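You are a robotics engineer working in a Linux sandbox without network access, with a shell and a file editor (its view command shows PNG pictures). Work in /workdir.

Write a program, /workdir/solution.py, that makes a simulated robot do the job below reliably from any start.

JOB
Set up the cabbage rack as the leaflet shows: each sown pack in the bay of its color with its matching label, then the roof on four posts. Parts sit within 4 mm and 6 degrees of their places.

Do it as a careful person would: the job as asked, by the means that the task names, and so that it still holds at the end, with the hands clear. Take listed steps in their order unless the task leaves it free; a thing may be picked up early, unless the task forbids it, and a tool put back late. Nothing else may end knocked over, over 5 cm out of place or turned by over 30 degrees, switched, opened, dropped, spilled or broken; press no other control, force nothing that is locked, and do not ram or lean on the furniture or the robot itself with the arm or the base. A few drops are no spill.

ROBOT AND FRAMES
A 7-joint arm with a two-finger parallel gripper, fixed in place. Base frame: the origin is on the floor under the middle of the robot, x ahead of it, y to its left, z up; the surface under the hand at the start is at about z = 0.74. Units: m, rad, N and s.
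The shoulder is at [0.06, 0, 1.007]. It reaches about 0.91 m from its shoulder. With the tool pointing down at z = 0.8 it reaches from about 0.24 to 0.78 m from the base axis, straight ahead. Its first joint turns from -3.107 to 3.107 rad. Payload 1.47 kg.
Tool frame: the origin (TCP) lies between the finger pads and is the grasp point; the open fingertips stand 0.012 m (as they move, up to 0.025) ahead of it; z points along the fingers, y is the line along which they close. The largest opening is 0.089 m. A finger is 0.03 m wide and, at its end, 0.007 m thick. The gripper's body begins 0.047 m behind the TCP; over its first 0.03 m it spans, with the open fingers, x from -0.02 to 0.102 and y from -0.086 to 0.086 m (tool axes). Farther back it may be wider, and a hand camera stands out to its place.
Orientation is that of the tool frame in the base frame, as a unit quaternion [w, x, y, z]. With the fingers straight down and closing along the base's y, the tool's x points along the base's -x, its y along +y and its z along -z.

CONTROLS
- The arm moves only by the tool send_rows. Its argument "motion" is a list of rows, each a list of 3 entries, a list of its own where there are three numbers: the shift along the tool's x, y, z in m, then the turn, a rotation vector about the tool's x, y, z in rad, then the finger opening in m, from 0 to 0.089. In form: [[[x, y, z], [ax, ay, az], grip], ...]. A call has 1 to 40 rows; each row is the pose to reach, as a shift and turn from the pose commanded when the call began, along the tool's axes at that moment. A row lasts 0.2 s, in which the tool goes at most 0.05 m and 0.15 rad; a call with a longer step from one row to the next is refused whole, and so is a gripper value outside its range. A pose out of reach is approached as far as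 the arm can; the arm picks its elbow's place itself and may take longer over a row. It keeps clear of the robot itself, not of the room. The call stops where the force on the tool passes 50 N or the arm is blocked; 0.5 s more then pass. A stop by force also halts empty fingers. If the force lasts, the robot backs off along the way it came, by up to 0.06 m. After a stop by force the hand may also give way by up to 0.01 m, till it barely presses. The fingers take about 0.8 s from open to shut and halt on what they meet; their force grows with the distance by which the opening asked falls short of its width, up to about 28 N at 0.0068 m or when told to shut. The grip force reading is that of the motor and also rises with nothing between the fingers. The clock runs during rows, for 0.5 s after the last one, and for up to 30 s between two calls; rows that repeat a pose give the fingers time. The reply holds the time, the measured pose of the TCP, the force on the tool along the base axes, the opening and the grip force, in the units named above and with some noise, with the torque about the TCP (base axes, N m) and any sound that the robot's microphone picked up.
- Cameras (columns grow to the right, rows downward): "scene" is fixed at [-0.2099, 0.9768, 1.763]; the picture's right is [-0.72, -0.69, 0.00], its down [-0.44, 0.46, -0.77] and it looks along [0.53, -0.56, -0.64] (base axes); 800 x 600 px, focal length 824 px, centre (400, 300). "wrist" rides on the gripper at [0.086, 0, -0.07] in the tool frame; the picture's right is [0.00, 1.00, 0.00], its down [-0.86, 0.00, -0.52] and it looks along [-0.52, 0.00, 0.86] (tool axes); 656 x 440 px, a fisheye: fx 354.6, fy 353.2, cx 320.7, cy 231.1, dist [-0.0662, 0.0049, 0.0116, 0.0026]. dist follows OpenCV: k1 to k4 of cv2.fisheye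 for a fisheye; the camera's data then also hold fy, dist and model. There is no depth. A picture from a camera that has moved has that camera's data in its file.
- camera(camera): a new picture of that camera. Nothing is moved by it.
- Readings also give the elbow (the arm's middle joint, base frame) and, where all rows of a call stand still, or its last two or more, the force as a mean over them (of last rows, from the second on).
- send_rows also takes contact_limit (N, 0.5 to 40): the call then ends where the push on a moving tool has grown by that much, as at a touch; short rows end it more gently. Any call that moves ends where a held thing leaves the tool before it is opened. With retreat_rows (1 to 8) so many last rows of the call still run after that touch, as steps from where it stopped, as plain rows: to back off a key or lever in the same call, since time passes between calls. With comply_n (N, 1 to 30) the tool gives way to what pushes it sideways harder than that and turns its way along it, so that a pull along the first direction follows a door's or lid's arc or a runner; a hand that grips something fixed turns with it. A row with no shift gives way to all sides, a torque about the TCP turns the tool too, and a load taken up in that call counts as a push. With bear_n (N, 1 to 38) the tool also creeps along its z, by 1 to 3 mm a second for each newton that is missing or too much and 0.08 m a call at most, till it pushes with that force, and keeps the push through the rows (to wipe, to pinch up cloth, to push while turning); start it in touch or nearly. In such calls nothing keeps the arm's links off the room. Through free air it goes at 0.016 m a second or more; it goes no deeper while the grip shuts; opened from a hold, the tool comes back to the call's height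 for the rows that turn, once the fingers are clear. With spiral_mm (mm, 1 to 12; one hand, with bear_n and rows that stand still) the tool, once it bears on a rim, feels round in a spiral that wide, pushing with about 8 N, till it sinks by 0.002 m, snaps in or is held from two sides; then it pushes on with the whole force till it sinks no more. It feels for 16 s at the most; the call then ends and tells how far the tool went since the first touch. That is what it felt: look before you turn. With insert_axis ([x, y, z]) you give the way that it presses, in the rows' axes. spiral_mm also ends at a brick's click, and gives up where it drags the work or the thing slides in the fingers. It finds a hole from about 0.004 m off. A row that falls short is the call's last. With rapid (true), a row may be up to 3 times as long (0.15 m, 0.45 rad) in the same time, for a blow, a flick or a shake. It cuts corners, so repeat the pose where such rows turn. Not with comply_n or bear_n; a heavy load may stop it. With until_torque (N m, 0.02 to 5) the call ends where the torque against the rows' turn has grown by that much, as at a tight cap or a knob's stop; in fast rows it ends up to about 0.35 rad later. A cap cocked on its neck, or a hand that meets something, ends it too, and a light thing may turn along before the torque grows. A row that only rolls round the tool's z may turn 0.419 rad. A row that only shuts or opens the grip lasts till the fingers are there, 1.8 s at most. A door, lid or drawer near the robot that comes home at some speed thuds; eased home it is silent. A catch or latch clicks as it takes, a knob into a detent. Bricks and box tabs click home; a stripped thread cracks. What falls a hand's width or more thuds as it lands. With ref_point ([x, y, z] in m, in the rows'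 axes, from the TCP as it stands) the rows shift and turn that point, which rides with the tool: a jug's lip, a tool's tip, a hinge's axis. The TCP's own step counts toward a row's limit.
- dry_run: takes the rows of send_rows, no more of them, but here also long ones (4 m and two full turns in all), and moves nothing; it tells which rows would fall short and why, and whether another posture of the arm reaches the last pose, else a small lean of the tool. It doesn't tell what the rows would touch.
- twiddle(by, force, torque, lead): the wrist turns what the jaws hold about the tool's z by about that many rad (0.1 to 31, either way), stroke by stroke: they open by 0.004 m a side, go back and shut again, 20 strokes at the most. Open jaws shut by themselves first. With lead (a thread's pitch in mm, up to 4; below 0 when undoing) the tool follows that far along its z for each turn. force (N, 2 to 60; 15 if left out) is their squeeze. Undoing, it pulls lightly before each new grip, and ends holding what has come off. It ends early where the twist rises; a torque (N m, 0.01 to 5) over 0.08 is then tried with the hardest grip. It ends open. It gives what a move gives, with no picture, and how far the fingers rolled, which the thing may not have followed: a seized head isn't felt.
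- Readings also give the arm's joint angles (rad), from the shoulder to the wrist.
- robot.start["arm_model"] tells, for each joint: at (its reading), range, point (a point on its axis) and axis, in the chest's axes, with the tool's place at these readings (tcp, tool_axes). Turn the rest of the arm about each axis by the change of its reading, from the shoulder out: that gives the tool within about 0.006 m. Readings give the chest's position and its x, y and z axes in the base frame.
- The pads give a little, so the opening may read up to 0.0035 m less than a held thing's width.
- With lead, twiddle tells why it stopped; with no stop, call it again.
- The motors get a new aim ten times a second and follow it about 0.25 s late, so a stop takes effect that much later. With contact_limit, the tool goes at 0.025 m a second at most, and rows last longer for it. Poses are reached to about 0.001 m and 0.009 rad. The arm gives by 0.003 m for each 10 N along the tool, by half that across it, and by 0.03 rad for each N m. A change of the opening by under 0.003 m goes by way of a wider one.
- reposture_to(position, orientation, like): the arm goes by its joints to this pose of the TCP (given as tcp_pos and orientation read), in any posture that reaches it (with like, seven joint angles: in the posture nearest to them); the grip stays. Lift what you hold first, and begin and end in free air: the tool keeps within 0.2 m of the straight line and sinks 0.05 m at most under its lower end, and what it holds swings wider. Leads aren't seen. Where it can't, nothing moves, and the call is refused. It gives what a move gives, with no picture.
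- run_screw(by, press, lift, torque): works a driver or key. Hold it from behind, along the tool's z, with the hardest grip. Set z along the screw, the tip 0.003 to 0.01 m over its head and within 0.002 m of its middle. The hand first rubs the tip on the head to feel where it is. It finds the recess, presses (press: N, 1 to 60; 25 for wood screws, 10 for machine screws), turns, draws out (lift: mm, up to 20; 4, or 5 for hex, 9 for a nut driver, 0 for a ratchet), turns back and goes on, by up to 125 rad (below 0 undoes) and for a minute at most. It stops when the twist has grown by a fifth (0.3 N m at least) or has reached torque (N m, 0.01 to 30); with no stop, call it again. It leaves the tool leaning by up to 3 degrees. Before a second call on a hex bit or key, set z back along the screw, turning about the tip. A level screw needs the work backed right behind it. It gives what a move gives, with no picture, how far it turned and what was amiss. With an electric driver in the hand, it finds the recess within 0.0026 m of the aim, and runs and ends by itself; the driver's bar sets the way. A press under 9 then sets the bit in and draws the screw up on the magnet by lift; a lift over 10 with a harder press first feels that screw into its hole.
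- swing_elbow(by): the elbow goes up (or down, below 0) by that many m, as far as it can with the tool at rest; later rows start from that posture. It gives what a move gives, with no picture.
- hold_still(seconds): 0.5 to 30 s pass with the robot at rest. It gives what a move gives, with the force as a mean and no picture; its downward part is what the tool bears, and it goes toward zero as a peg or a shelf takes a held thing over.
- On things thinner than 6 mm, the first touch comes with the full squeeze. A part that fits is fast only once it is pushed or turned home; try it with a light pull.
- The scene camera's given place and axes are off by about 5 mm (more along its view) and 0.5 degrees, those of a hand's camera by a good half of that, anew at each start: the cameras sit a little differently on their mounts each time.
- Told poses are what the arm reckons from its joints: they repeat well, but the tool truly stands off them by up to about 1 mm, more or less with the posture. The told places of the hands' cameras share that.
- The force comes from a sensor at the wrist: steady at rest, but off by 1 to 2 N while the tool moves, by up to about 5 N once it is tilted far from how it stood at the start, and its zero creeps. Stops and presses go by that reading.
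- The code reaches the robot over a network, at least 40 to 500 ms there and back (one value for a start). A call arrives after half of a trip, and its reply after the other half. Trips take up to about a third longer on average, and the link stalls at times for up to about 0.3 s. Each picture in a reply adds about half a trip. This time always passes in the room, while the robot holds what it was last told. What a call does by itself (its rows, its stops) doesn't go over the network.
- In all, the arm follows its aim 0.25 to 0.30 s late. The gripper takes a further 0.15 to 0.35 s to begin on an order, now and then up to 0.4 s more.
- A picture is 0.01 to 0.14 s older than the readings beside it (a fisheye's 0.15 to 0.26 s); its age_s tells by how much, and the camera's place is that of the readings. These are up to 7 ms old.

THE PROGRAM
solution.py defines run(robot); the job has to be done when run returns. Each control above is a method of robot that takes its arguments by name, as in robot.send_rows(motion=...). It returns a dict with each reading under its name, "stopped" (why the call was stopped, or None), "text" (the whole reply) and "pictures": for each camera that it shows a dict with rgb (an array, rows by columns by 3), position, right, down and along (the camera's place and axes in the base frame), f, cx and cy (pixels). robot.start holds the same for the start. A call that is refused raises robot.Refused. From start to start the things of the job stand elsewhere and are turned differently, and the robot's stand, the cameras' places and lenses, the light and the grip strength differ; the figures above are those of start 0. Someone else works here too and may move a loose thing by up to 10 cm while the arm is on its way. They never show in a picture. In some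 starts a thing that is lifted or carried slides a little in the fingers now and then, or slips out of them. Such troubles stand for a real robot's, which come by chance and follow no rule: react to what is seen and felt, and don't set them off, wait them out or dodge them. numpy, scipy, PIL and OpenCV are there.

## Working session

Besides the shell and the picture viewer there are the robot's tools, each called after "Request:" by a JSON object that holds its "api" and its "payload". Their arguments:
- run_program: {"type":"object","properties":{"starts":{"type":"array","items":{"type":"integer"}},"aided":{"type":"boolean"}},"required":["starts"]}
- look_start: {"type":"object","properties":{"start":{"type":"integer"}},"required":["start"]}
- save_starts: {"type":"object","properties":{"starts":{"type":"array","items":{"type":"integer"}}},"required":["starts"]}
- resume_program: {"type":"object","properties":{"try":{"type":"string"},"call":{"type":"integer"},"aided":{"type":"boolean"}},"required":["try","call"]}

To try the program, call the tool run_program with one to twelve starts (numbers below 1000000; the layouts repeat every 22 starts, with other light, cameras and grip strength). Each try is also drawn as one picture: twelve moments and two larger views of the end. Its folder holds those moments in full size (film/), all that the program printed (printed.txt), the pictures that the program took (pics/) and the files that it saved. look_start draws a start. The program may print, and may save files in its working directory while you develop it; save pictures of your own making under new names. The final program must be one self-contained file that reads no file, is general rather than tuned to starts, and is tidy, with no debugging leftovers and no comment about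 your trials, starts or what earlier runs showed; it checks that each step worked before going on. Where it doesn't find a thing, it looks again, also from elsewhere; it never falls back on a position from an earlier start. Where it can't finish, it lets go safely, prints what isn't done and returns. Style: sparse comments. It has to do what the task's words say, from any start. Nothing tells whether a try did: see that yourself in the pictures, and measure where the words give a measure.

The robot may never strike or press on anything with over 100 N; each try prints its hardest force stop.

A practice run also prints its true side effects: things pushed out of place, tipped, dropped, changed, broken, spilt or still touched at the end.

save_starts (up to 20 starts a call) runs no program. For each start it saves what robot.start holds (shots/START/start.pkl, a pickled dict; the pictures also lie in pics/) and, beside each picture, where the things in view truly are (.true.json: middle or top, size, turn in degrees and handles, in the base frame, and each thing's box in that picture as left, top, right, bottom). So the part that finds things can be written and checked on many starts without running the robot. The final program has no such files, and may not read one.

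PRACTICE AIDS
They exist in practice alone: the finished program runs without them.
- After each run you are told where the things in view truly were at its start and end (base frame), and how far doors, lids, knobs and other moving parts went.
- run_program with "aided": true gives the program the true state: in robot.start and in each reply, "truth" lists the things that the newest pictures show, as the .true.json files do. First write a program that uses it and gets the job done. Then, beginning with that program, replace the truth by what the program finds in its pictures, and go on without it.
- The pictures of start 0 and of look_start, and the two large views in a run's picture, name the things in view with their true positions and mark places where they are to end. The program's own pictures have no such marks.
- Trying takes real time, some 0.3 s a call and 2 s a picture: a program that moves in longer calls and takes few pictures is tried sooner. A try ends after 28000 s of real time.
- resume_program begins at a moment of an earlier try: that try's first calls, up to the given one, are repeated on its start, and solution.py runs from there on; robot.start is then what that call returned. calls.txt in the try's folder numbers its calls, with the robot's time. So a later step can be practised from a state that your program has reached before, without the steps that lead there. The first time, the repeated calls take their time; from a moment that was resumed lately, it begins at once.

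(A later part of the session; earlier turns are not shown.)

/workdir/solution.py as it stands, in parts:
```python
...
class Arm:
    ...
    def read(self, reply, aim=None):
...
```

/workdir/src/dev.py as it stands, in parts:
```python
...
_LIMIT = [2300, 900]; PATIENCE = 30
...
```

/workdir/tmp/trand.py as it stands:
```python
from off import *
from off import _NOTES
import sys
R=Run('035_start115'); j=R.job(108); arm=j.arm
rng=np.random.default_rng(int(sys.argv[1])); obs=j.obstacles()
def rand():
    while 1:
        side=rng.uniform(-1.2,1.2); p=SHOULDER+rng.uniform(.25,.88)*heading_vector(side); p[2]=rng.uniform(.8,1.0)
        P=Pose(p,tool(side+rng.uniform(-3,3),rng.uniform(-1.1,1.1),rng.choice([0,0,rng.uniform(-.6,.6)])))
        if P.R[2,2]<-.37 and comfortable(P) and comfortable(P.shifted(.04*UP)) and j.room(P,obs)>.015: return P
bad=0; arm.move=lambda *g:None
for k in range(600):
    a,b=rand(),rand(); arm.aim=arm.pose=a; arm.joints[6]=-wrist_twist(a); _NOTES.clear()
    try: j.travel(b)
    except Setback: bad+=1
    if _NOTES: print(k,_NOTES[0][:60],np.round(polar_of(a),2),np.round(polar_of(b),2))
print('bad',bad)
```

```bash
cd /workdir && cat src/p1_vision.py
```

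```text
# ---------------------------------------------------------------- pictures

# Tones are log(R/G), log(B/G) in a picture whose bench top has been made grey.
TONES = {'green': (-0.68, -0.43), 'red': (0.8, 0.02), 'yellow': (0.13, -0.98), 'blue': (-0.5, 0.63), 'purple': (0.34, 0.72)}
FAINTEST = {'green': 0.25, 'red': 0.42, 'yellow': 0.48, 'blue': 0.3, 'purple': 0.25}
EVEN = 0.4


def ramp(x, zero, one):
    return np.clip((x - zero) / (one - zero), 0, 1)


def bench_grey(rgb):
    """The commonest near-neutral colour of a picture of the bench."""
    px = cv2.blur(rgb.astype(np.float32), (5, 5))[::3, ::3].reshape(-1, 3) + 1
    a, b = np.log(px[:, 0] / px[:, 1]), np.log(px[:, 2] / px[:, 1])
    ok = (px[:, 1] > 70) & (px[:, 1] < 215) & (abs(a - 0.07) < 0.2) & (abs(b + 0.07) < 0.2)
    counts, edges_a, edges_b = np.histogram2d(a[ok], b[ok], 60, [[-0.2, 0.4], [-0.4, 0.2]])
    i, j = np.unravel_index(cv2.GaussianBlur(counts, (0, 0), 1.5).argmax(), counts.shape)
    return np.median(px[ok & (abs(a - edges_a[i] - 0.005) < 0.03) & (abs(b - edges_b[j] - 0.005) < 0.03)], axis=0)


def sample(image, uv):
    flat = np.clip(uv, -9, 9999).reshape(-1, 2).astype(np.float32)
    count = len(flat)
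    grid = np.resize(flat, (count // 1000 + 1, 1000, 2))
    values = cv2.remap(image, grid, None, cv2.INTER_LINEAR, borderValue=0)
    return values.reshape(-1, *image.shape[2:])[:count].reshape(uv.shape[:-1] + image.shape[2:])


class View:
    """One picture with its camera; `fix` corrects the camera's place on its mount."""

    def __init__(self, picture, grey, fix, hand, gap):
        u, _, vt = np.linalg.svd(np.array([picture['right'], picture['down'], picture['along']]).T)
        self.told = Pose(picture['position'], u @ vt)
        self.focal = np.array([picture['f'], picture.get('fy', picture['f'])])
        self.middle = np.array([picture['cx'], picture['cy']])
        self.dist = picture.get('dist')
        self.correct(fix)
        image = (picture['rgb'].astype(np.float32) + 4) / (grey + 4).astype(np.float32)
        soft = cv2.GaussianBlur(image, (0, 0), 0.7)
        self.a, self.b = np.log(soft[..., 0] / soft[..., 1]), np.log(soft[..., 2] / soft[..., 1])
        value = soft.max(axis=2)
        bench = value[(np.hypot(self.a, self.b) < 0.05) & (value > 0.65) & (value < 1.28)]
        exposure = np.float32(np.median(bench) if bench.size > 5000 else 1)
        self.image, self.value = image / exposure, value / exposure
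        self.maps = {}
        self.clear = np.ones(value.shape, np.float32)
        self.expected = np.ones((*value.shape, 3), np.float32) * np.float32([9, 1, 1])
        rows, columns = np.indices(value.shape)
        self.clear[np.hypot(columns - self.middle[0], rows - self.middle[1]) > 0.98 * self.focal[0]] = 0
        for box in hand_boxes(gap)[:None if self.dist is None else 8]:
            self.cover(hand(box_corners(box)))

    def correct(self, fix):
        self.camera = self.told @ Pose(fix[:3], turn(fix[3:]))

    def cover(self, points):
        hull = cv2.convexHull(np.round(self.project(points)).astype(np.int32))
        cv2.fillConvexPoly(self.clear, hull, 0)
        cv2.polylines(self.clear, [hull], True, 0, 7)

    def expect(self, things):
        """Paints the known things: how far they are, and what it proves to see there each of a sought part's two materials."""
        points = np.vstack([points for points, _ in things])
        worth = np.vstack([np.tile(w, (len(points), 1)) for points, w in things]).tolist()
        distance, uv = np.linalg.norm(points - self.camera.p, axis=1), np.round(self.project(points)).astype(int)
        self.expected[:] = 9, 1, 1
        for k in np.argsort(-distance):
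            if 0 <= uv[k, 0] < self.clear.shape[1] and 0 <= uv[k, 1] < self.clear.shape[0]:
                cv2.circle(self.expected, uv[k].tolist(), int(0.006 * self.focal[0] / distance[k] + 1), (distance[k], *worth[k]), -1)

    def project(self, points):
        q = self.camera.local(points)
        if self.dist is None:
            scale = 1 / np.maximum(q[..., 2], 1e-3)
        else:
            r = np.hypot(q[..., 0], q[..., 1]) + 1e-12
            t = np.minimum(np.arctan2(r, q[..., 2]), 1.5)
            scale = t * np.polyval([*self.dist[::-1], 1], t * t) / r
        return q[..., :2] * scale[..., None] * self.focal + self.middle

    def sees(self, points, solids=()):
        seen = sample(self.clear, self.project(points)) > 0.99
        for pose, size in solids:
            eye = pose.local(self.camera.p)
            ray = pose.local(points) - eye + 1e-12
            low, high = (corners_of(size)[:, None] - eye) / ray
            enter, leave = np.minimum(low, high).max(axis=1), np.maximum(low, high).min(axis=1)
            seen &= (enter > leave) | ((1 - enter) * np.linalg.norm(ray, axis=1) < 0.002)
        return seen

    def near_tone(self, a, b, radius):
        return ramp(np.hypot(self.a - a, self.b - b), 1.25 * radius, 0.75 * radius)

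    def material(self, name):
        """How much each pixel looks like a material, 0 to 1."""
        if name not in self.maps:
            self.maps[name] = np.uint8(255 * self.classify(name))
        return self.maps[name] * np.float32(1 / 255)

    def classify(self, name):
        if name in TONES:
            a, b = TONES[name]
            along, across = (self.a * a + self.b * b) / (a * a + b * b), (self.a * b - self.b * a) / (a * a + b * b)
            return (ramp(along, FAINTEST[name], FAINTEST[name] + 0.2) * ramp(abs(across) - 0.25 * along, 0.2, 0.1)
                    * ramp(self.value, 0.2, 0.3))
        if name.endswith(' rim'):
            return cv2.dilate(self.material(name[:-4]), np.ones((3, 3)))
        if name.endswith(' patch'):
            frame = self.material(name[:-6])
            framed = cv2.morphologyEx(frame, cv2.MORPH_CLOSE, np.ones((29, 29))) * self.near_tone(-0.04, 0.06, 0.17) * ramp(self.value, 0.55, 0.7)
            return np.maximum(cv2.morphologyEx(np.maximum(self.material('white'), framed), cv2.MORPH_CLOSE, np.ones((5, 5))), EVEN) * (1 - frame)
        value = self.value
        return {'vivid': lambda: np.max([self.material(c) for c in COLOURS], axis=0),
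                'wood': lambda: self.near_tone(0.15, -0.29, 0.15) * ramp(value, 0.75, 0.95),
                'post': lambda: np.maximum(self.near_tone(0.28, -0.28, 0.11) * ramp(value, 1.2, 1.0),
                                           self.near_tone(0.215, -0.185, 0.06) * ramp(value, 1.15, 1.0) * ramp(value, 0.35, 0.45)),
                'timber': lambda: self.near_tone(0.2, -0.3, 0.18),
                'soil': lambda: self.near_tone(0.26, -0.09, 0.22) * ramp(value, 0.85, 0.65),
                'dark': lambda: ramp(value, 0.95, 0.75),
                'panel': lambda: self.near_tone(-0.08, 0.12, 0.11) * ramp(value, 0.95, 0.8),
                'bench': lambda: self.near_tone(0, 0, 0.12) * ramp(value, 0.35, 0.5),
                'white': lambda: self.near_tone(0, 0, 0.13) * ramp(value, 1.12, 1.26)}[name]()

    def share(self, name, points, solids=()):
        """The mean of a material over those of the points that are in sight, or nan."""
        seen = self.sees(points, solids)
        return sample(self.material(name), self.project(points[seen])).mean() if seen.mean() > 0.3 else np.nan


# ---------------------------------------------------------------- models

BRIGHT, WARM, DARKER = np.ones(3) / 3, np.array([1.0, 0.0, -1.0]), np.array([0.0, -0.5, -0.5])
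HIDDEN, SHOWN, ALWAYS = 1, -1, 0


class Model:
    """A part's looks: probes (weight, material, points) to find it by, and edges to measure it by."""

    def __init__(self, symmetric=False, step=0.004, thickness=0.0):
        self.period, self.step, self.thickness = np.pi if symmetric else 2 * np.pi, step, thickness
        self.probes, self.edges, self.solids, self.rods = [], np.zeros((0, 13)), [], []

    def include(self, part, pose, weight):
        self.probes += [(weight * w, material, np.round(pose(points), 3)) for w, material, points in part.probes if w >= 1]
        self.edge(pose(part.edges[:, :3]), part.edges[:, 3:6] @ pose.R.T, part.edges[:, 6:9] @ pose.R.T, part.edges[:, 9:12], part.edges[:, 12:])

    def edges_from(self, eye):
        """The edges, on the near side of a flat part, and the outlines of the rods (foot, levels, radius, if the foot shows)."""
        seen = Model()
        seen.edges = self.edges + np.sign(eye[1]) * self.thickness / 2 * np.eye(13)[1]
        for foot, low, high, r, whole in self.rods:
            towards, beside = heading_of(eye - foot), np.arccos(min(1.0, r / np.hypot(*(eye - foot)[:2])))
            for side in (-beside, beside):
                out = heading_vector(towards + side)
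                seen.edge(foot + r * out + np.outer(span(low, high, 0.005), UP), UP, out, DARKER, ALWAYS)
            if whole:
                out = np.array([heading_vector(towards + a) for a in beside * np.linspace(-0.75, 0.75, 11)])
                seen.edge(foot + r * out + 0.002 * UP, np.cross(UP, out), unit(out - UP), DARKER, ALWAYS)
        return seen.edges

    def solids_at(self, pose):
        return [(pose @ place, size) for place, size in self.solids]

    def probe(self, weight, material, *points):
        self.probes.append((weight, material, np.vstack(points)))

    def edge(self, points, along, outward, contrast, when):
        """An edge over which `contrast` falls; it counts `when` the face beside it is hidden or shown."""
        columns = [np.broadcast_to(c, points.shape) for c in (points, along, outward, contrast)]
        self.edges = np.vstack([self.edges, np.hstack(columns + [np.broadcast_to(when, (len(points), 1))])])

    def rectangle(self, x, y, z, hx, hy, contrast, when, step, hollow=False, corner=0.003):
        for sign in (-1, 1):
            out = -sign if hollow else sign
            if hx > corner:
                self.edge(lattice(span(x - hx + corner, x + hx - corner, step), y + sign * hy, z), (1, 0, 0), (0, out, 0), contrast, when)
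            if hy > corner:
                self.edge(lattice(x + sign * hx, span(y - hy + corner, y + hy - corner, step), z), (0, 1, 0), (out, 0, 0), contrast, when)

    def hole(self, x, y, z, radius, count=20):
        out = circle(1, 0, count)
        self.edge(radius * out + (x, y, z), np.cross(UP, out), -out, BRIGHT, ALWAYS)

    def block(self, size, step):
        self.rectangle(0, 0, size[2], size[0] / 2, size[1] / 2, WARM, HIDDEN, step)
        self.rectangle(0, 0, 0, size[0] / 2, size[1] / 2, WARM, SHOWN, 2 * step)


def rack_model(filled, posts):
    model, top = Model(), RACK_SIZE[2]
    bays = BAY_PITCH * np.arange(-2, 3)
    model.probe(1, 'wood', lattice((-0.168, -0.143, 0.143, 0.168), (-0.03, 0, 0.03), top), lattice(span(-0.16, 0.16, 0.04), 0.068, top))
    model.probe(1, 'vivid', lattice(np.add.outer(bays, (-0.017, 0, 0.017)).ravel(), -0.068, top))
    empty = [x for k, x in enumerate(bays) if k not in filled]
    for x in empty:
        model.probe(0.2, 'dark', lattice((x - 0.012, x + 0.012), (-0.045, 0, 0.025), top))
        model.rectangle(x, 0, top, 0.0195, 0.0605, BRIGHT, HIDDEN, 0.014, hollow=True)
    model.probe(0.5, 'bench', outline(0.195, 0.095, top / 2, 0.06))
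    model.rectangle(0, 0, top, 0.175, 0.075, WARM, HIDDEN, 0.006)
    for k, (x, y) in enumerate(HOLES):
        if k not in posts:
            model.hole(x, y, top, 0.0082)
    return model


def roof_model():
    model, top = Model(symmetric=True), ROOF_SIZE[2]
    model.probe(1.5, 'panel', lattice((-0.125, -0.08, -0.035, 0.035, 0.08, 0.125), (-0.048, 0, 0.048), top))
    model.probe(1, 'wood', lattice((-0.168, -0.142, 0.142, 0.168), (-0.03, 0, 0.03), top),
                lattice((-0.12, -0.06, 0.06, 0.12), (-0.063, 0.063), top), lattice(0, span(-0.05, 0.05, 0.03), BAR_SIZE[2]))
    model.rectangle(0, 0, top, 0.175, 0.069, WARM, HIDDEN, 0.014)
    model.rectangle(0, 0, top, 0.135, 0.057, WARM, HIDDEN, 0.014, hollow=True)
    model.rectangle(0, 0, top - 0.001, 0.135, 0.057, WARM, SHOWN, 0.028, hollow=True)
    for x, y in HOLES:
        model.hole(x, y, top, 0.006, 16)
    return model


def paint_of(colour):
    rgb = np.exp([TONES[colour][0], 0, TONES[colour][1]])
    return 1.25 * rgb / rgb.max()


def pack_model(colour):
    model, top = Model(step=0.003), PACK_SIZE[2]
    cells = CELL_PITCH * np.arange(-1, 2)
    model.probe(1, colour + ' rim', outline(0.02, 0.061, top, 0.014), lattice((-0.01, 0.01), (-0.0205, 0.0205), top))
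    model.probe(1, 'soil', lattice((-0.011, 0, 0.011), np.r_[np.add.outer(cells[:2], (-0.011, 0, 0.011)).ravel(), 0.03], top))
    model.probe(-0.5, colour, lattice((-0.01, 0.01), np.add.outer(cells[:2], (-0.01, 0, 0.01)).ravel(), top))
    model.probe(0.4, colour + ' rim', lattice((-0.01, 0, 0.01), (0.039, 0.048), top))
    rgb = paint_of(colour)
    on_soil, on_grey = 0.7 * unit(rgb - (0.48, 0.37, 0.34)), unit(rgb - rgb.mean())
    for y in cells:
        model.rectangle(0, y, top, 0.0185, 0.0185, on_soil, HIDDEN, 0.004, hollow=True, corner=0.005)
    model.rectangle(0, 0, top, 0.021, 0.062, on_grey, HIDDEN, 0.006, corner=0.005)
    model.rectangle(0, SLOT_Y, top, 0.017, 0.0062, on_soil, HIDDEN, 0.003, corner=0.007)
    model.rectangle(0, SLOT_Y, top, 0.014, 0.0035, on_soil, HIDDEN, 0.003, hollow=True, corner=0.004)
    return model


def label_model(colour):
    """The outline of a label and of its white patch."""
    model, rgb = Model(thickness=LABEL_SIZE[1]), paint_of(colour)
    on_grey, on_paint = unit(rgb - rgb.mean()), unit(1.4 - rgb)
    for sign in (-1, 1):
        model.edge(lattice(sign * 0.011, 0, span(0.014, 0.096, 0.003)), UP, sign * X, on_grey, ALWAYS)
        model.edge(lattice(sign * 0.009, 0, span(0.043, 0.091, 0.003)), UP, sign * X, on_paint, ALWAYS)
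        model.edge(lattice(span(-0.007, 0.007, 0.001), 0, 0.067 + sign * 0.026), X, sign * UP, on_paint, ALWAYS)
        slant = unit(np.array([sign * 0.007, 0, 0.012]))
        model.edge(sign * 0.004 * X + np.outer(span(0.002, 0.012, 0.001), slant), slant, sign * np.cross(Y, slant), on_grey, ALWAYS)
    return model


def post_block_model(seats):
    model, top = Model(), POST_BLOCK_SIZE[2]
    model.probe(1, 'timber', outline(0.089, 0.029, top, 0.025))
    model.probe(1, 'bench', outline(0.11, 0.052, top / 2, 0.03))
    model.probe(-0.5, 'timber', outline(0.103, 0.043, top, 0.03))
    if len(seats):
        model.probe(len(seats) / 4, 'post', lattice([POST_SEATS[k] for k in seats], 0, (0.08, 0.12, 0.16)))
    model.block(POST_BLOCK_SIZE, 0.006)
    for k in seats:
        model.rods.append((np.array([POST_SEATS[k], 0, 0]), top + 0.003, top + 0.05, POST_RADIUS, False))
        model.solids.append((Pose([POST_SEATS[k], 0, top + 0.001]), (0.0125, 0.0125, POST_LENGTH - top)))
    for k in set(range(4)) - set(seats):
        model.hole(POST_SEATS[k], 0, top, 0.0082, 12)
    return model


def label_block_model():
    model, top = Model(symmetric=True, step=0.003), LABEL_BLOCK_SIZE[2]
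    model.probe(1, 'wood', outline(0.081, 0.02, top, 0.02))
    model.probe(1, 'bench', outline(0.1, 0.04, top / 2, 0.025))
    model.probe(-0.5, 'timber', outline(0.093, 0.032, top, 0.025))
    model.block(LABEL_BLOCK_SIZE, 0.005)
    model.solids = [(Pose([x, 0, BLOCK_FLOOR]), (0.024, 0.008, 0.102)) for x in LABEL_SEATS]
    return model


def post_model():
    model = Model()
    model.rods.append((np.zeros(3), 0.005, POST_SHAFT - 0.005, POST_RADIUS, True))
    model.probe(1, 'post', lattice(0, 0, span(0.03, 0.17, 0.01)))
    return model


def agreement(view, model, pose):
    """The score of `search` for one pose, over the probes that are in sight."""
    solids = model.solids_at(pose)
    shares = [(weight, view.share(material, pose(points), () if material == 'post' else solids)) for weight, material, points in model.probes]
    shares = [(weight, share) for weight, share in shares if not np.isnan(share)]
    return sum(w * s for w, s in shares) / max(1.5, sum(max(w, 0) for w, _ in shares))


def search(view, model, centre, radius, yaws=None, height=TABLE, taken=()):
    """The level pose near `centre` that agrees best with the model's probes, and its score of at most 1."""
    step = model.step
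    yaws = np.arange(0, model.period, 5 * DEG) if yaws is None else yaws
    half = int(radius / step)
    rim = int(max(np.hypot(*points[:, :2].T).max() for _, _, points in model.probes) / step) + 2
    ticks = step * np.arange(-half - rim, half + rim + 1)
    plane = np.dstack(np.meshgrid(centre[0] + ticks, centre[1] + ticks, [0.0], indexing='ij')).reshape(len(ticks), -1, 3)
    total = sum(max(weight, 0) for weight, _, _ in model.probes)
    layers = []
    for weight, material, points in model.probes:
        for z in np.unique(points[:, 2]):
            uv = view.project(plane + (height + z) * UP)
            clear = sample(view.clear, uv) * np.float32(weight / total / len(points))
            layers.append((np.dstack([sample(view.material(material), uv) * clear, np.maximum(clear, 0)]), points[points[:, 2] == z]))
    barred = np.zeros((2 * half + 1,) * 2, np.float32)
    for pose, size in taken:
        inside = abs(pose.local(plane[rim:-rim, rim:-rim])[..., :2]) < np.array(size[:2]) / 2 + 0.01
        barred[inside.all(axis=2)] = -9
    best, side = (-np.inf, None), 2 * half + 1
    for yaw in yaws:
        sums, R = np.zeros((side, side, 2), np.float32), turn(yaw * UP)
        for layer, points in layers:
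            for i, j in np.round(points @ R[:2].T / step).astype(int) + rim:
                sums += layer[i:i + side, j:j + side]
        score = barred + sums[..., 0] / (0.4 + 0.6 * sums[..., 1])
        i, j = np.unravel_index(score.argmax(), score.shape)
        if score[i, j] > best[0]:
            best = score[i, j], Pose.standing(*plane[i + rim, j + rim, :2], yaw, height)
    return best[1], best[0]


def find_edges(view, model, pose, reach):
    """Where the picture shows each edge point in sight: the point, image normal, place along that, and if found."""
    edges = model.edges_from(pose.local(view.camera.p))
    points, outward = pose(edges[:, :3]), edges[:, 6:9] @ pose.R.T
    sight = view.camera.p - points
    distance = np.linalg.norm(sight, axis=1)
    facing = (outward * sight).sum(axis=1) / distance
    uv = view.project(points)
    along = unit(view.project(points + 1e-4 * edges[:, 3:6] @ pose.R.T) - uv + 1e-12)
    normal = along[:, ::-1] * (1, -1)
    normal *= np.sign(((view.project(points + 1e-4 * outward) - uv) * normal).sum(axis=1))[:, None]
    in_sight = np.min([sample(view.clear, uv + k * normal) for k in (-3, 0, 3)], axis=0) > 0.99
    rows = np.flatnonzero(in_sight & view.sees(points, model.solids_at(pose)) & (edges[:, 12] * (facing - 0.08) <= 0))
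    if len(rows) == 0:
        return np.zeros((0, 3)), np.zeros((0, 2)), np.zeros(0), np.zeros(0, bool)
    uv, along, normal = uv[rows], along[rows], normal[rows]
    width = np.maximum(2.0, reach * view.focal[0] / distance[rows])[:, None]
    offsets = np.arange(-np.ceil(width.max()) - 2, np.ceil(width.max()) + 2.1, 0.5)
    line = uv[:, None] + offsets[:, None] * normal[:, None]
    colours = np.mean([sample(view.image, line + k * along[:, None]) for k in (-1, 0, 1)], axis=0)
    profile = np.einsum('nkc,nc->nk', colours, edges[rows, 9:12])
    fall = -cv2.filter2D(profile, -1, np.array([[-0.15, -0.35, -0.3, 0, 0.3, 0.35, 0.15]]))
    peak = (fall >= np.roll(fall, 1, axis=1)) & (fall > np.roll(fall, -1, axis=1)) & (abs(offsets) <= width)
    k = np.clip(np.argmax(peak * fall * (1 - 0.5 * (offsets / width) ** 2), axis=1), 1, len(offsets) - 2)
    before, at, after = (fall[np.arange(len(rows)), k + d] for d in (-1, 0, 1))
    offset = offsets[k] + 0.25 * (after - before) / np.maximum(2 * at - before - after, 1e-6)
    return edges[rows, :3], normal, (uv * normal).sum(axis=1) + offset, peak[np.arange(len(rows)), k] & (at > 0.04)


ON_BENCH = np.array([0.02, 0.02, 1e-5, 1e-5, 1e-5, 0.2])
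LOOSE = np.array([0.01, 0.01, 0.01, 0.1, 0.1, 0.1])
MOUNT = np.array([0.003, 0.003, 0.003, 0.006, 0.006, 0.006])


def fit(views, model, start, freedom=ON_BENCH, reach=0.006, pivot=np.zeros(3), fix=None):
    """Moves a pose till the model's edges lie on the pictures'; gives it and the share of edges that do.

    `freedom` is the doubt in shift and turn along the part's own axes. A `fix` is improved in place."""
    doubt = freedom if fix is None else np.r_[freedom, MOUNT]
    x = np.zeros(6) if fix is None else np.r_[np.zeros(6), fix]

    def place(x):
        if fix is not None:
            for view in views:
                view.correct(x[6:])
        R = turn(x[3:6])
        return start @ Pose(x[:3] + pivot - R @ pivot, R)

    def misses(x, matches):
        pose = place(x)
        return np.concatenate([((view.project(pose(points)) * normal).sum(axis=1) - at)[found]
                               for view, (points, normal, at, found) in zip(views, matches)])

    for width in (reach, reach, reach / 2, reach / 3, 0.001, 0.001):
        pose = place(x)
        matches = [find_edges(view, model, pose, width) for view in views]
        miss = misses(x, matches)
        if len(miss) < 12:
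            return start, 0.0
        slope = np.array([(misses(x + 1e-5 * e, matches) - miss) / 1e-5 for e in np.eye(len(x))]).T
        change = np.zeros(len(x))
        for _ in range(6):
            left = miss + slope @ change
            weight = 1 / (1 + (left / max(0.4, 1.2 * np.median(abs(left)))) ** 2) ** 2
            change = -np.linalg.solve(slope.T * weight @ slope + np.diag(doubt ** -2.0), slope.T * weight @ miss + x / doubt ** 2)
        x = x + change
    miss = misses(x, matches)
    if fix is not None:
        fix[:] = x[6:]
    slack = max(1.0, 0.0005 * views[0].focal[0] / np.linalg.norm(views[0].camera.p - start(pivot + 0.04 * UP)))
    return place(x), (abs(miss) < slack).sum() / max(40, sum(len(m[0]) for m in matches))
```

```bash
cd /workdir
cat > build.sh <<'E'
#!/bin/bash
# ./build.sh | ./build.sh final | ./build.sh RUN_FOLDER CALL (state for resume_program)
cd /workdir
python3 - "$1" <<'P'
import glob,sys
files=sorted(glob.glob('src/p[0-9]*.py'))+([] if sys.argv[1]=='final' else ['src/dev.py'])
s='\n\n\n'.join(open(f).read().strip('\n') for f in files)+'\n'
if sys.argv[1]=='final': s=''.join(l for l in s.splitlines(True) if not l.rstrip().endswith('# DEV'))
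open('solution.py','w').write(s)
P
if [ -n "$2" ]; then echo >> solution.py; echo "_N0[0] = $2" >> solution.py; echo "_RESUME = $(grep "^$2 " runs/$1/states.txt | tail -1 | cut -d' ' -f2-)" >> solution.py; fi
python3 -m py_compile solution.py && wc -l solution.py
# SAB="{'post':(4,2)},seed,(lo,hi)" ./build.sh ... : deliberate drops (dev only)
if [ -n "$SAB" ]; then echo >> solution.py; echo "_SABOTAGE, _SEED, _ROWS = $SAB" >> solution.py; fi
if [ -n "$ONLY" ]; then echo >> solution.py; echo "PARTS[$ONLY:] = []; _LIMIT[0] = ${LIMIT:-1100}" >> solution.py; fi
E
./build.sh final; grep -n -E 'note\(|DEV|off_truth|sabotage|checkpoint|restore|truth' solution.py; python3 -m pyflakes solution.py 2>&1 | head; python3 - <<'E'
import ast,re
s=open('/workdir/solution.py').read(); t=ast.parse(s)
names=set()
for n in ast.walk(t):
    if isinstance(n,(ast.FunctionDef,ast.ClassDef)): names.add(n.name)
    if isinstance(n,ast.Name) and isinstance(n.ctx,ast.Store): names.add(n.id)
    if isinstance(n,ast.Attribute) and isinstance(n.ctx,ast.Store): names.add(n.attr)
print([n for n in names if len(re.findall(r'\b'+n+r'\b',s))<2])
for f in ast.walk(t):
    if isinstance(f,ast.FunctionDef):
        st={n.id for n in ast.walk(f) if isinstance(n,ast.Name) and isinstance(n.ctx,ast.Store)}|{a.arg for a in f.args.args}
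        ld={n.id for n in ast.walk(f) if isinstance(n,ast.Name) and isinstance(n.ctx,ast.Load)}
        if st-ld-{'_','self'}: print(f.name,st-ld-{'_','self'})
print(max(map(len,s.split('\n'))), sum(len(l)>140 for l in s.split('\n')))
E
```

```text
2121 solution.py
python3.13: No module named pyflakes
['__call__', '__matmul__', 'run']
judge {'row'}
157 12
```

Request:
{"api": "run_program", "payload": {"starts": [20,21,132,133,134,135,136,137,138,139,140,141]}}

```text
start 20: the program ran to its end; ended at 873 s after 399 calls; force stops 0; side effects: none; picture: runs/036_start20/film.png
truly, at the start (base frame, m): rack base middle [0.574, -0.003, 0.76], turned -90.0 degrees; green cell pack middle [0.562, 0.333, 0.769], turned -89.0 degrees; green stake label middle [0.435, -0.301, 0.796], turned -80.0 degrees; red cell pack middle [0.354, 0.312, 0.769], turned 62.0 degrees; red stake label middle [0.418, -0.206, 0.796], turned -80.0 degrees; yellow cell pack middle [0.452, 0.454, 0.769], turned 23.0 degrees; yellow stake label middle [0.44, -0.332, 0.796], turned -80.0 degrees; blue cell pack middle [0.642, 0.244, 0.769], turned -63.0 degrees; blue stake label middle [0.421, -0.238, 0.796], turned -80.0 degrees; purple cell pack middle [0.686, 0.412, 0.769], turned 9.0 degrees; purple stake label middle [0.426, -0.269, 0.796], turned -80.0 degrees; roof post middle [0.606, -0.223, 0.849], turned -82.0 degrees; roof post middle [0.613, -0.27, 0.849], turned -82.0 degrees; roof post middle [0.62, -0.318, 0.849], turned -82.0 degrees; roof post middle [0.627, -0.365, 0.849], turned -82.0 degrees; rack roof middle [0.369, 0.039, 0.757], turned -88.0 degrees
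truly, at the end (base frame, m): rack base middle [0.574, -0.003, 0.76], turned -90.0 degrees; green cell pack middle [0.575, 0.114, 0.779], turned -90.0 degrees; red cell pack middle [0.575, 0.054, 0.779], turned -90.0 degrees; yellow cell pack middle [0.575, -0.001, 0.779], turned -90.0 degrees; blue cell pack middle [0.574, -0.061, 0.779], turned -90.0 degrees; purple cell pack middle [0.576, -0.119, 0.779], turned -90.0 degrees; purple stake label middle [0.619, -0.119, 0.822], turned 90.0 degrees; roof post middle [0.625, 0.153, 0.853], turned -44.0 degrees; roof post middle [0.625, -0.158, 0.853], turned -75.0 degrees; roof post middle [0.521, 0.154, 0.853], turned -21.0 degrees; roof post middle [0.521, -0.159, 0.853], turned -52.0 degrees; rack roof middle [0.575, -0.003, 0.952], turned -90.0 degrees; leaflet middle [0.792, -0.054, 0.873], turned -94.0 degrees
The cabbage rack is set up.

start 21: the program ran to its end; ended at 676 s after 310 calls; force stops 0; side effects: none; picture: runs/036_start21/film.png
truly, at the start (base frame, m): rack base middle [0.546, 0.075, 0.76], turned -86.0 degrees; green cell pack middle [0.596, 0.578, 0.769], turned -103.0 degrees; green stake label middle [0.351, -0.259, 0.796], turned -88.0 degrees; red cell pack middle [0.346, 0.328, 0.769], turned -76.0 degrees; red stake label middle [0.348, -0.163, 0.796], turned -88.0 degrees; yellow cell pack middle [0.57, 0.448, 0.769], turned 158.0 degrees; yellow stake label middle [0.352, -0.291, 0.796], turned -88.0 degrees; blue cell pack middle [0.591, 0.335, 0.769], turned -90.0 degrees; blue stake label middle [0.346, -0.195, 0.796], turned -88.0 degrees; purple cell pack middle [0.399, 0.447, 0.769], turned -93.0 degrees; purple stake label middle [0.347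, -0.227, 0.796], turned -88.0 degrees; roof post middle [0.506, -0.19, 0.849], turned -58.0 degrees; roof post middle [0.531, -0.231, 0.849], turned -58.0 degrees; roof post middle [0.556, -0.272, 0.849], turned -58.0 degrees; roof post middle [0.581, -0.313, 0.849], turned -58.0 degrees; rack roof middle [0.351, 0.083, 0.757], turned -86.0 degrees
truly, at the end (base frame, m): rack base middle [0.546, 0.075, 0.76], turned -86.0 degrees; green cell pack middle [0.538, 0.191, 0.779], turned -85.0 degrees; green stake label middle [0.582, 0.195, 0.822], turned -85.0 degrees; red cell pack middle [0.541, 0.131, 0.779], turned -86.0 degrees; yellow cell pack middle [0.546, 0.076, 0.779], turned -85.0 degrees; blue cell pack middle [0.551, 0.016, 0.779], turned -86.0 degrees; purple cell pack middle [0.555, -0.041, 0.779], turned -85.0 degrees; roof post middle [0.586, 0.234, 0.853], turned -11.0 degrees; roof post middle [0.61, -0.077, 0.853], turned -41.0 degrees; roof post middle [0.482, 0.226, 0.853], turned 4.0 degrees; roof post middle [0.506, -0.085, 0.853], turned -41.0 degrees; rack roof middle [0.547, 0.074, 0.952], turned -86.0 degrees; leaflet middle [0.775, 0.127, 0.873], turned -92.0 degrees
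The cabbage rack is set up.

start 132: the program ran to its end; ended at 606 s after 328 calls; force stops 0; side effects: none; picture: runs/036_start132/film.png
truly, at the start (base frame, m): rack base middle [0.547, 0.089, 0.76], turned -95.0 degrees; green cell pack middle [0.6, 0.431, 0.769], turned 80.0 degrees; green stake label middle [0.403, -0.245, 0.796], turned -119.0 degrees; red cell pack middle [0.388, 0.521, 0.769], turned 84.0 degrees; red stake label middle [0.45, -0.161, 0.796], turned -119.0 degrees; yellow cell pack middle [0.659, 0.564, 0.769], turned 53.0 degrees; yellow stake label middle [0.387, -0.273, 0.796], turned -119.0 degrees; blue cell pack middle [0.582, 0.323, 0.769], turned -81.0 degrees; blue stake label middle [0.432, -0.188, 0.796], turned -119.0 degrees; purple cell pack middle [0.427, 0.364, 0.769], turned 177.0 degrees; purple stake label middle [0.416, -0.215, 0.796], turned -119.0 degrees; roof post middle [0.624, -0.166, 0.849], turned -68.0 degrees; roof post middle [0.642, -0.211, 0.849], turned -68.0 degrees; roof post middle [0.66, -0.255, 0.849], turned -68.0 degrees; roof post middle [0.678, -0.299, 0.849], turned -68.0 degrees; rack roof middle [0.347, 0.102, 0.757], turned -90.0 degrees
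truly, at the end (base frame, m): rack base middle [0.547, 0.089, 0.76], turned -95.0 degrees; green cell pack middle [0.559, 0.205, 0.779], turned -95.0 degrees; green stake label middle [0.602, 0.203, 0.822], turned -95.0 degrees; red cell pack middle [0.554, 0.147, 0.779], turned -95.0 degrees; yellow cell pack middle [0.548, 0.089, 0.779], turned -95.0 degrees; blue cell pack middle [0.543, 0.03, 0.779], turned -96.0 degrees; purple cell pack middle [0.537, -0.026, 0.779], turned -94.0 degrees; roof post middle [0.613, 0.24, 0.853], turned -20.0 degrees; roof post middle [0.584, -0.071, 0.853], turned -51.0 degrees; roof post middle [0.509, 0.249, 0.853], turned -20.0 degrees; roof post middle [0.48, -0.061, 0.853], turned -51.0 degrees; rack roof middle [0.548, 0.089, 0.952], turned -95.0 degrees; leaflet middle [0.798, 0.129, 0.873], turned -92.0 degrees
The cabbage rack is set up.

start 133: the program ran to its end; ended at 665 s after 326 calls; force stops 0; side effects: none; picture: runs/036_start133/film.png
truly, at the start (base frame, m): rack base middle [0.615, 0.179, 0.76], turned -85.0 degrees; green cell pack middle [0.636, 0.527, 0.769], turned 107.0 degrees; green stake label middle [0.45, -0.135, 0.796], turned -57.0 degrees; red cell pack middle [0.493, 0.448, 0.769], turned -134.0 degrees; red stake label middle [0.397, -0.055, 0.796], turned -57.0 degrees; yellow cell pack middle [0.67, 0.635, 0.769], turned -91.0 degrees; yellow stake label middle [0.467, -0.162, 0.796], turned -57.0 degrees; blue cell pack middle [0.632, 0.442, 0.769], turned -89.0 degrees; blue stake label middle [0.412, -0.083, 0.796], turned -57.0 degrees; purple cell pack middle [0.425, 0.623, 0.769], turned 22.0 degrees; purple stake label middle [0.43, -0.11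, 0.796], turned -57.0 degrees; roof post middle [0.624, -0.078, 0.849], turned -73.0 degrees; roof post middle [0.638, -0.124, 0.849], turned -73.0 degrees; roof post middle [0.652, -0.17, 0.849], turned -73.0 degrees; roof post middle [0.666, -0.216, 0.849], turned -73.0 degrees; rack roof middle [0.407, 0.18, 0.757], turned -94.0 degrees
truly, at the end (base frame, m): rack base middle [0.615, 0.179, 0.76], turned -85.0 degrees; green cell pack middle [0.605, 0.296, 0.779], turned -84.0 degrees; red cell pack middle [0.609, 0.237, 0.779], turned -85.0 degrees; yellow cell pack middle [0.615, 0.18, 0.779], turned -84.0 degrees; blue cell pack middle [0.621, 0.12, 0.779], turned -85.0 degrees; purple cell pack middle [0.626, 0.064, 0.779], turned -85.0 degrees; purple stake label middle [0.669, 0.067, 0.822], turned -85.0 degrees; roof post middle [0.652, 0.339, 0.853], turned -24.0 degrees; roof post middle [0.681, 0.028, 0.853], turned -55.0 degrees; roof post middle [0.549, 0.33, 0.853], turned -24.0 degrees; roof post middle [0.578, 0.019, 0.853], turned -55.0 degrees; rack roof middle [0.616, 0.18, 0.952], turned -85.0 degrees; leaflet middle [0.822, 0.148, 0.873], turned -90.0 degrees
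The cabbage rack is set up.

start 134: the program ran to its end; ended at 390 s after 139 calls; force stops 0; side effects: none; picture: runs/036_start134/film.png
truly, at the start (base frame, m): rack base middle [0.638, 0.131, 0.76], turned -94.0 degrees; green cell pack middle [0.805, 0.398, 0.769], turned 13.0 degrees; green stake label middle [0.422, -0.201, 0.796], turned -83.0 degrees; red cell pack middle [0.568, 0.493, 0.769], turned 18.0 degrees; red stake label middle [0.41, -0.105, 0.796], turned -83.0 degrees; yellow cell pack middle [0.702, 0.536, 0.769], turned -102.0 degrees; yellow stake label middle [0.426, -0.232, 0.796], turned -83.0 degrees; blue cell pack middle [0.629, 0.363, 0.769], turned -91.0 degrees; blue stake label middle [0.411, -0.138, 0.796], turned -83.0 degrees; purple cell pack middle [0.409, 0.531, 0.769], turned 21.0 degrees; purple stake label middle [0.416, -0.169, 0.796], turned -83.0 degrees; roof post middle [0.582, -0.141, 0.849], turned -59.0 degrees; roof post middle [0.607, -0.182, 0.849], turned -59.0 degrees; roof post middle [0.632, -0.223, 0.849], turned -59.0 degrees; roof post middle [0.656, -0.264, 0.849], turned -59.0 degrees; rack roof middle [0.403, 0.152, 0.757], turned -88.0 degrees
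truly, at the end (base frame, m): rack base middle [0.638, 0.131, 0.76], turned -94.0 degrees; green cell pack middle [0.881, 0.401, 0.769], turned -3.0 degrees; green stake label middle [0.422, -0.201, 0.796], turned -83.0 degrees; red cell pack middle [0.644, 0.19, 0.779], turned -95.0 degrees; red stake label middle [0.41, -0.105, 0.796], turned -83.0 degrees; yellow cell pack middle [0.638, 0.131, 0.779], turned -94.0 degrees; yellow stake label middle [0.426, -0.232, 0.796], turned -83.0 degrees; blue cell pack middle [0.633, 0.072, 0.779], turned -94.0 degrees; blue stake label middle [0.411, -0.138, 0.796], turned -83.0 degrees; purple cell pack middle [0.629, 0.014, 0.779], turned -95.0 degrees; purple stake label middle [0.416, -0.169, 0.796], turned -83.0 degrees; roof post middle [0.582, -0.141, 0.849], turned -59.0 degrees; roof post middle [0.607, -0.182, 0.849], turned -59.0 degrees; roof post middle [0.632, -0.223, 0.849], turned -59.0 degrees; roof post middle [0.656, -0.264, 0.849], turned -59.0 degrees; rack roof middle [0.403, 0.152, 0.757], turned -88.0 degrees
Not done: green pack, green label, red label, yellow label, blue label, purple label, first post, second post, third post, fourth post, roof (the green pack cannot be got at).

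start 135: the program ran to its end; ended at 718 s after 332 calls; force stops 0; side effects: none; picture: runs/036_start135/film.png
truly, at the start (base frame, m): rack base middle [0.615, 0.122, 0.76], turned -88.0 degrees; green cell pack middle [0.53, 0.532, 0.769], turned -179.0 degrees; green stake label middle [0.486, -0.203, 0.796], turned -94.0 degrees; red cell pack middle [0.411, 0.412, 0.769], turned -87.0 degrees; red stake label middle [0.493, -0.107, 0.796], turned -94.0 degrees; yellow cell pack middle [0.724, 0.578, 0.769], turned 81.0 degrees; yellow stake label middle [0.484, -0.235, 0.796], turned -94.0 degrees; blue cell pack middle [0.63, 0.351, 0.769], turned -93.0 degrees; blue stake label middle [0.488, -0.139, 0.796], turned -94.0 degrees; purple cell pack middle [0.442, 0.561, 0.769], turned 179.0 degrees; purple stake label middle [0.486, -0.171, 0.796], turned -94.0 degrees; roof post middle [0.605, -0.131, 0.849], turned -99.0 degrees; roof post middle [0.598, -0.179, 0.849], turned -99.0 degrees; roof post middle [0.59, -0.226, 0.849], turned -99.0 degrees; roof post middle [0.583, -0.274, 0.849], turned -99.0 degrees; rack roof middle [0.416, 0.169, 0.757], turned -93.0 degrees
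truly, at the end (base frame, m): rack base middle [0.615, 0.122, 0.76], turned -88.0 degrees; green cell pack middle [0.611, 0.238, 0.779], turned -87.0 degrees; green stake label middle [0.654, 0.242, 0.822], turned -87.0 degrees; red cell pack middle [0.614, 0.179, 0.779], turned -87.0 degrees; yellow cell pack middle [0.616, 0.122, 0.779], turned -87.0 degrees; yellow stake label middle [0.659, 0.126, 0.822], turned -87.0 degrees; blue cell pack middle [0.619, 0.063, 0.779], turned -88.0 degrees; blue stake label middle [0.663, 0.064, 0.822], turned -88.0 degrees; purple cell pack middle [0.622, 0.007, 0.779], turned -87.0 degrees; purple stake label middle [0.665, 0.01, 0.822], turned -88.0 degrees; roof post middle [0.661, 0.28, 0.853], turned -43.0 degrees; roof post middle [0.673, -0.032, 0.853], turned -72.0 degrees; roof post middle [0.557, 0.275, 0.853], turned -27.0 degrees; roof post middle [0.569, -0.036, 0.853], turned -73.0 degrees; rack roof middle [0.616, 0.122, 0.952], turned -88.0 degrees
The cabbage rack is set up.

start 136: the program ran to its end; ended at 632 s after 311 calls; force stops 0; side effects: none; picture: runs/036_start136/film.png
truly, at the start (base frame, m): rack base middle [0.598, 0.078, 0.76], turned -98.0 degrees; green cell pack middle [0.624, 0.445, 0.769], turned -84.0 degrees; green stake label middle [0.388, -0.211, 0.796], turned -87.0 degrees; red cell pack middle [0.38, 0.362, 0.769], turned -117.0 degrees; red stake label middle [0.382, -0.115, 0.796], turned -87.0 degrees; yellow cell pack middle [0.677, 0.532, 0.769], turned -95.0 degrees; yellow stake label middle [0.389, -0.243, 0.796], turned -87.0 degrees; blue cell pack middle [0.667, 0.338, 0.769], turned -54.0 degrees; blue stake label middle [0.382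, -0.148, 0.796], turned -87.0 degrees; purple cell pack middle [0.439, 0.567, 0.769], turned 100.0 degrees; purple stake label middle [0.383, -0.18, 0.796], turned -87.0 degrees; roof post middle [0.596, -0.199, 0.849], turned -83.0 degrees; roof post middle [0.603, -0.247, 0.849], turned -83.0 degrees; roof post middle [0.609, -0.294, 0.849], turned -83.0 degrees; roof post middle [0.615, -0.342, 0.849], turned -83.0 degrees; rack roof middle [0.406, 0.11, 0.757], turned -90.0 degrees
truly, at the end (base frame, m): rack base middle [0.598, 0.078, 0.76], turned -98.0 degrees; green cell pack middle [0.616, 0.195, 0.779], turned -98.0 degrees; green stake label middle [0.658, 0.19, 0.822], turned -98.0 degrees; red cell pack middle [0.606, 0.137, 0.779], turned -99.0 degrees; red stake label middle [0.649, 0.13, 0.822], turned -99.0 degrees; yellow cell pack middle [0.6, 0.078, 0.779], turned -99.0 degrees; yellow stake label middle [0.642, 0.072, 0.822], turned -99.0 degrees; blue cell pack middle [0.589, 0.021, 0.779], turned -97.0 degrees; blue stake label middle [0.63, 0.015, 0.822], turned -97.0 degrees; purple cell pack middle [0.581, -0.037, 0.779], turned -98.0 degrees; purple stake label middle [0.624, -0.042, 0.822], turned -99.0 degrees; roof post middle [0.672, 0.225, 0.853], turned -38.0 degrees; roof post middle [0.627, -0.084, 0.853], turned -69.0 degrees; roof post middle [0.569, 0.241, 0.853], turned -38.0 degrees; roof post middle [0.524, -0.068, 0.853], turned -54.0 degrees; rack roof middle [0.599, 0.079, 0.952], turned -98.0 degrees
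The cabbage rack is set up.

start 137: the program ran to its end; ended at 748 s after 420 calls; force stops 0; side effects: none; picture: runs/036_start137/film.png
truly, at the start (base frame, m): rack base middle [0.559, 0.045, 0.76], turned -94.0 degrees; green cell pack middle [0.66, 0.446, 0.769], turned 123.0 degrees; green stake label middle [0.468, -0.314, 0.796], turned -98.0 degrees; red cell pack middle [0.409, 0.274, 0.769], turned -87.0 degrees; red stake label middle [0.482, -0.219, 0.796], turned -98.0 degrees; yellow cell pack middle [0.46, 0.549, 0.769], turned -103.0 degrees; yellow stake label middle [0.463, -0.346, 0.796], turned -98.0 degrees; blue cell pack middle [0.581, 0.312, 0.769], turned -78.0 degrees; blue stake label middle [0.474, -0.251, 0.796], turned -98.0 degrees; purple cell pack middle [0.42, 0.422, 0.769], turned -126.0 degrees; purple stake label middle [0.47, -0.282, 0.796], turned -98.0 degrees; roof post middle [0.665, -0.214, 0.849], turned -95.0 degrees; roof post middle [0.66, -0.262, 0.849], turned -95.0 degrees; roof post middle [0.656, -0.309, 0.849], turned -95.0 degrees; roof post middle [0.652, -0.357, 0.849], turned -95.0 degrees; rack roof middle [0.337, 0.013, 0.757], turned -95.0 degrees
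truly, at the end (base frame, m): rack base middle [0.559, 0.045, 0.76], turned -94.0 degrees; green cell pack middle [0.569, 0.161, 0.779], turned -94.0 degrees; red cell pack middle [0.562, 0.102, 0.779], turned -94.0 degrees; yellow cell pack middle [0.56, 0.046, 0.779], turned -94.0 degrees; blue cell pack middle [0.554, -0.015, 0.779], turned -94.0 degrees; purple cell pack middle [0.551, -0.07, 0.779], turned -94.0 degrees; roof post middle [0.622, 0.197, 0.853], turned -49.0 degrees; roof post middle [0.599, -0.115, 0.853], turned -79.0 degrees; roof post middle [0.518, 0.205, 0.853], turned -32.0 degrees; roof post middle [0.495, -0.107, 0.853], turned -79.0 degrees; rack roof middle [0.56, 0.045, 0.952], turned -94.0 degrees; leaflet middle [0.798, 0.122, 0.873], turned -80.0 degrees
The cabbage rack is set up.

start 138: the program ran to its end; ended at 683 s after 330 calls; force stops 0; side effects: none; picture: runs/036_start138/film.png
truly, at the start (base frame, m): rack base middle [0.605, 0.059, 0.76], turned -93.0 degrees; green cell pack middle [0.711, 0.494, 0.769], turned 74.0 degrees; green stake label middle [0.463, -0.278, 0.796], turned -100.0 degrees; red cell pack middle [0.42, 0.333, 0.769], turned -103.0 degrees; red stake label middle [0.48, -0.184, 0.796], turned -100.0 degrees; yellow cell pack middle [0.546, 0.44, 0.769], turned 7.0 degrees; yellow stake label middle [0.457, -0.31, 0.796], turned -100.0 degrees; blue cell pack middle [0.679, 0.36, 0.769], turned 0.0 degrees; blue stake label middle [0.471, -0.215, 0.796], turned -100.0 degrees; purple cell pack middle [0.438, 0.475, 0.769], turned -164.0 degrees; purple stake label middle [0.466, -0.246, 0.796], turned -100.0 degrees; roof post middle [0.594, -0.196, 0.849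], turned -99.0 degrees; roof post middle [0.587, -0.244, 0.849], turned -99.0 degrees; roof post middle [0.58, -0.291, 0.849], turned -99.0 degrees; roof post middle [0.573, -0.339, 0.849], turned -99.0 degrees; rack roof middle [0.413, 0.098, 0.757], turned -90.0 degrees
truly, at the end (base frame, m): rack base middle [0.605, 0.059, 0.76], turned -93.0 degrees; green cell pack middle [0.612, 0.175, 0.779], turned -93.0 degrees; red cell pack middle [0.608, 0.117, 0.779], turned -93.0 degrees; yellow cell pack middle [0.607, 0.06, 0.779], turned -93.0 degrees; blue cell pack middle [0.603, 0.002, 0.779], turned -93.0 degrees; blue stake label middle [0.645, -0.001, 0.822], turned -93.0 degrees; purple cell pack middle [0.6, -0.057, 0.779], turned -94.0 degrees; purple stake label middle [0.644, -0.059, 0.822], turned -93.0 degrees; roof post middle [0.666, 0.212, 0.853], turned -45.0 degrees; roof post middle [0.648, -0.099, 0.853], turned -78.0 degrees; roof post middle [0.562, 0.218, 0.853], turned -31.0 degrees; roof post middle [0.544, -0.094, 0.853], turned -78.0 degrees; rack roof middle [0.606, 0.059, 0.952], turned -93.0 degrees; leaflet middle [0.869, 0.067, 0.873], turned -94.0 degrees
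The cabbage rack is set up.

start 139: the program ran to its end; ended at 706 s after 337 calls; force stops 0; side effects: none; picture: runs/036_start139/film.png
truly, at the start (base frame, m): rack base middle [0.564, 0.216, 0.76], turned -87.0 degrees; green cell pack middle [0.591, 0.523, 0.769], turned -98.0 degrees; green stake label middle [0.346, -0.117, 0.796], turned -113.0 degrees; red cell pack middle [0.381, 0.446, 0.769], turned 77.0 degrees; red stake label middle [0.382, -0.029, 0.796], turned -113.0 degrees; yellow cell pack middle [0.687, 0.615, 0.769], turned 116.0 degrees; yellow stake label middle [0.333, -0.147, 0.796], turned -113.0 degrees; blue cell pack middle [0.557, 0.438, 0.769], turned -88.0 degrees; blue stake label middle [0.368, -0.057, 0.796], turned -113.0 degrees; purple cell pack middle [0.365, 0.586, 0.769], turned 33.0 degrees; purple stake label middle [0.355, -0.087, 0.796], turned -113.0 degrees; roof post middle [0.599, -0.087, 0.849], turned -64.0 degrees; roof post middle [0.62, -0.13, 0.849], turned -64.0 degrees; roof post middle [0.641, -0.173, 0.849], turned -64.0 degrees; roof post middle [0.662, -0.216, 0.849], turned -64.0 degrees; rack roof middle [0.384, 0.209, 0.757], turned -92.0 degrees
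truly, at the end (base frame, m): rack base middle [0.564, 0.216, 0.76], turned -87.0 degrees; green cell pack middle [0.556, 0.332, 0.779], turned -87.0 degrees; red cell pack middle [0.561, 0.275, 0.779], turned -87.0 degrees; yellow cell pack middle [0.565, 0.215, 0.779], turned -86.0 degrees; blue cell pack middle [0.568, 0.157, 0.779], turned -87.0 degrees; purple cell pack middle [0.57, 0.1, 0.779], turned -87.0 degrees; purple stake label middle [0.612, 0.103, 0.822], turned -87.0 degrees; roof post middle [0.607, 0.375, 0.853], turned -24.0 degrees; roof post middle [0.624, 0.063, 0.853], turned -42.0 degrees; roof post middle [0.504, 0.369, 0.853], turned -21.0 degrees; roof post middle [0.52, 0.058, 0.853], turned -42.0 degrees; rack roof middle [0.564, 0.216, 0.952], turned -87.0 degrees; leaflet middle [0.784, 0.3, 0.873], turned -86.0 degrees
The cabbage rack is set up.

start 140: the program ran to its end; ended at 607 s after 311 calls; force stops 0; side effects: none; picture: runs/036_start140/film.png
truly, at the start (base frame, m): rack base middle [0.566, 0.021, 0.76], turned -92.0 degrees; green cell pack middle [0.654, 0.354, 0.769], turned 95.0 degrees; green stake label middle [0.362, -0.271, 0.796], turned -117.0 degrees; red cell pack middle [0.364, 0.305, 0.769], turned -86.0 degrees; red stake label middle [0.405, -0.185, 0.796], turned -117.0 degrees; yellow cell pack middle [0.51, 0.552, 0.769], turned 109.0 degrees; yellow stake label middle [0.348, -0.3, 0.796], turned -117.0 degrees; blue cell pack middle [0.511, 0.287, 0.769], turned -97.0 degrees; blue stake label middle [0.388, -0.213, 0.796], turned -117.0 degrees; purple cell pack middle [0.385, 0.429, 0.769], turned 102.0 degrees; purple stake label middle [0.374, -0.241,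 0.796], turned -117.0 degrees; roof post middle [0.647, -0.232, 0.849], turned -111.0 degrees; roof post middle [0.63, -0.277, 0.849], turned -111.0 degrees; roof post middle [0.613, -0.322, 0.849], turned -111.0 degrees; roof post middle [0.595, -0.367, 0.849], turned -111.0 degrees; rack roof middle [0.39, 0.052, 0.757], turned -93.0 degrees
truly, at the end (base frame, m): rack base middle [0.566, 0.021, 0.76], turned -92.0 degrees; green cell pack middle [0.571, 0.138, 0.779], turned -91.0 degrees; green stake label middle [0.614, 0.138, 0.822], turned -92.0 degrees; red cell pack middle [0.569, 0.079, 0.779], turned -92.0 degrees; yellow cell pack middle [0.568, 0.021, 0.779], turned -92.0 degrees; blue cell pack middle [0.564, -0.038, 0.779], turned -92.0 degrees; purple cell pack middle [0.563, -0.095, 0.779], turned -92.0 degrees; roof post middle [0.623, 0.175, 0.853], turned -46.0 degrees; roof post middle [0.613, -0.136, 0.853], turned -76.0 degrees; roof post middle [0.519, 0.179, 0.853], turned -47.0 degrees; roof post middle [0.51, -0.134, 0.853], turned -92.0 degrees; rack roof middle [0.567, 0.02, 0.952], turned -92.0 degrees; leaflet middle [0.787, 0.071, 0.873], turned -85.0 degrees
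The cabbage rack is set up.

start 141: the program ran to its end; ended at 730 s after 338 calls; force stops 0; side effects: none; picture: runs/036_start141/film.png
truly, at the start (base frame, m): rack base middle [0.545, 0.163, 0.76], turned -93.0 degrees; green cell pack middle [0.476, 0.465, 0.769], turned -87.0 degrees; green stake label middle [0.324, -0.164, 0.796], turned -87.0 degrees; red cell pack middle [0.396, 0.398, 0.769], turned -87.0 degrees; red stake label middle [0.319, -0.068, 0.796], turned -87.0 degrees; yellow cell pack middle [0.57, 0.582, 0.769], turned 110.0 degrees; yellow stake label middle [0.325, -0.196, 0.796], turned -87.0 degrees; blue cell pack middle [0.603, 0.401, 0.769], turned -88.0 degrees; blue stake label middle [0.318, -0.1, 0.796], turned -87.0 degrees; purple cell pack middle [0.383, 0.61, 0.769], turned -13.0 degrees; purple stake label middle [0.319, -0.132, 0.796], turned -87.0 degrees; roof post middle [0.649, -0.116, 0.849], turned -118.0 degrees; roof post middle [0.627, -0.159, 0.849], turned -118.0 degrees; roof post middle [0.604, -0.201, 0.849], turned -118.0 degrees; roof post middle [0.582, -0.244, 0.849], turned -118.0 degrees; rack roof middle [0.362, 0.168, 0.757], turned -86.0 degrees
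truly, at the end (base frame, m): rack base middle [0.545, 0.163, 0.76], turned -93.0 degrees; green cell pack middle [0.553, 0.28, 0.779], turned -93.0 degrees; green stake label middle [0.597, 0.279, 0.822], turned -94.0 degrees; red cell pack middle [0.55, 0.221, 0.779], turned -94.0 degrees; yellow cell pack middle [0.547, 0.163, 0.779], turned -94.0 degrees; blue cell pack middle [0.543, 0.106, 0.779], turned -93.0 degrees; purple cell pack middle [0.54, 0.049, 0.779], turned -93.0 degrees; roof post middle [0.484, 0.01, 0.853], turned -108.0 degrees; roof post middle [0.503, 0.321, 0.853], turned -79.0 degrees; roof post middle [0.588, 0.003, 0.853], turned -108.0 degrees; roof post middle [0.606, 0.315, 0.853], turned -94.0 degrees; rack roof middle [0.546, 0.162, 0.952], turned -93.0 degrees; leaflet middle [0.823, 0.132, 0.873], turned -89.0 degrees
The cabbage rack is set up.
```

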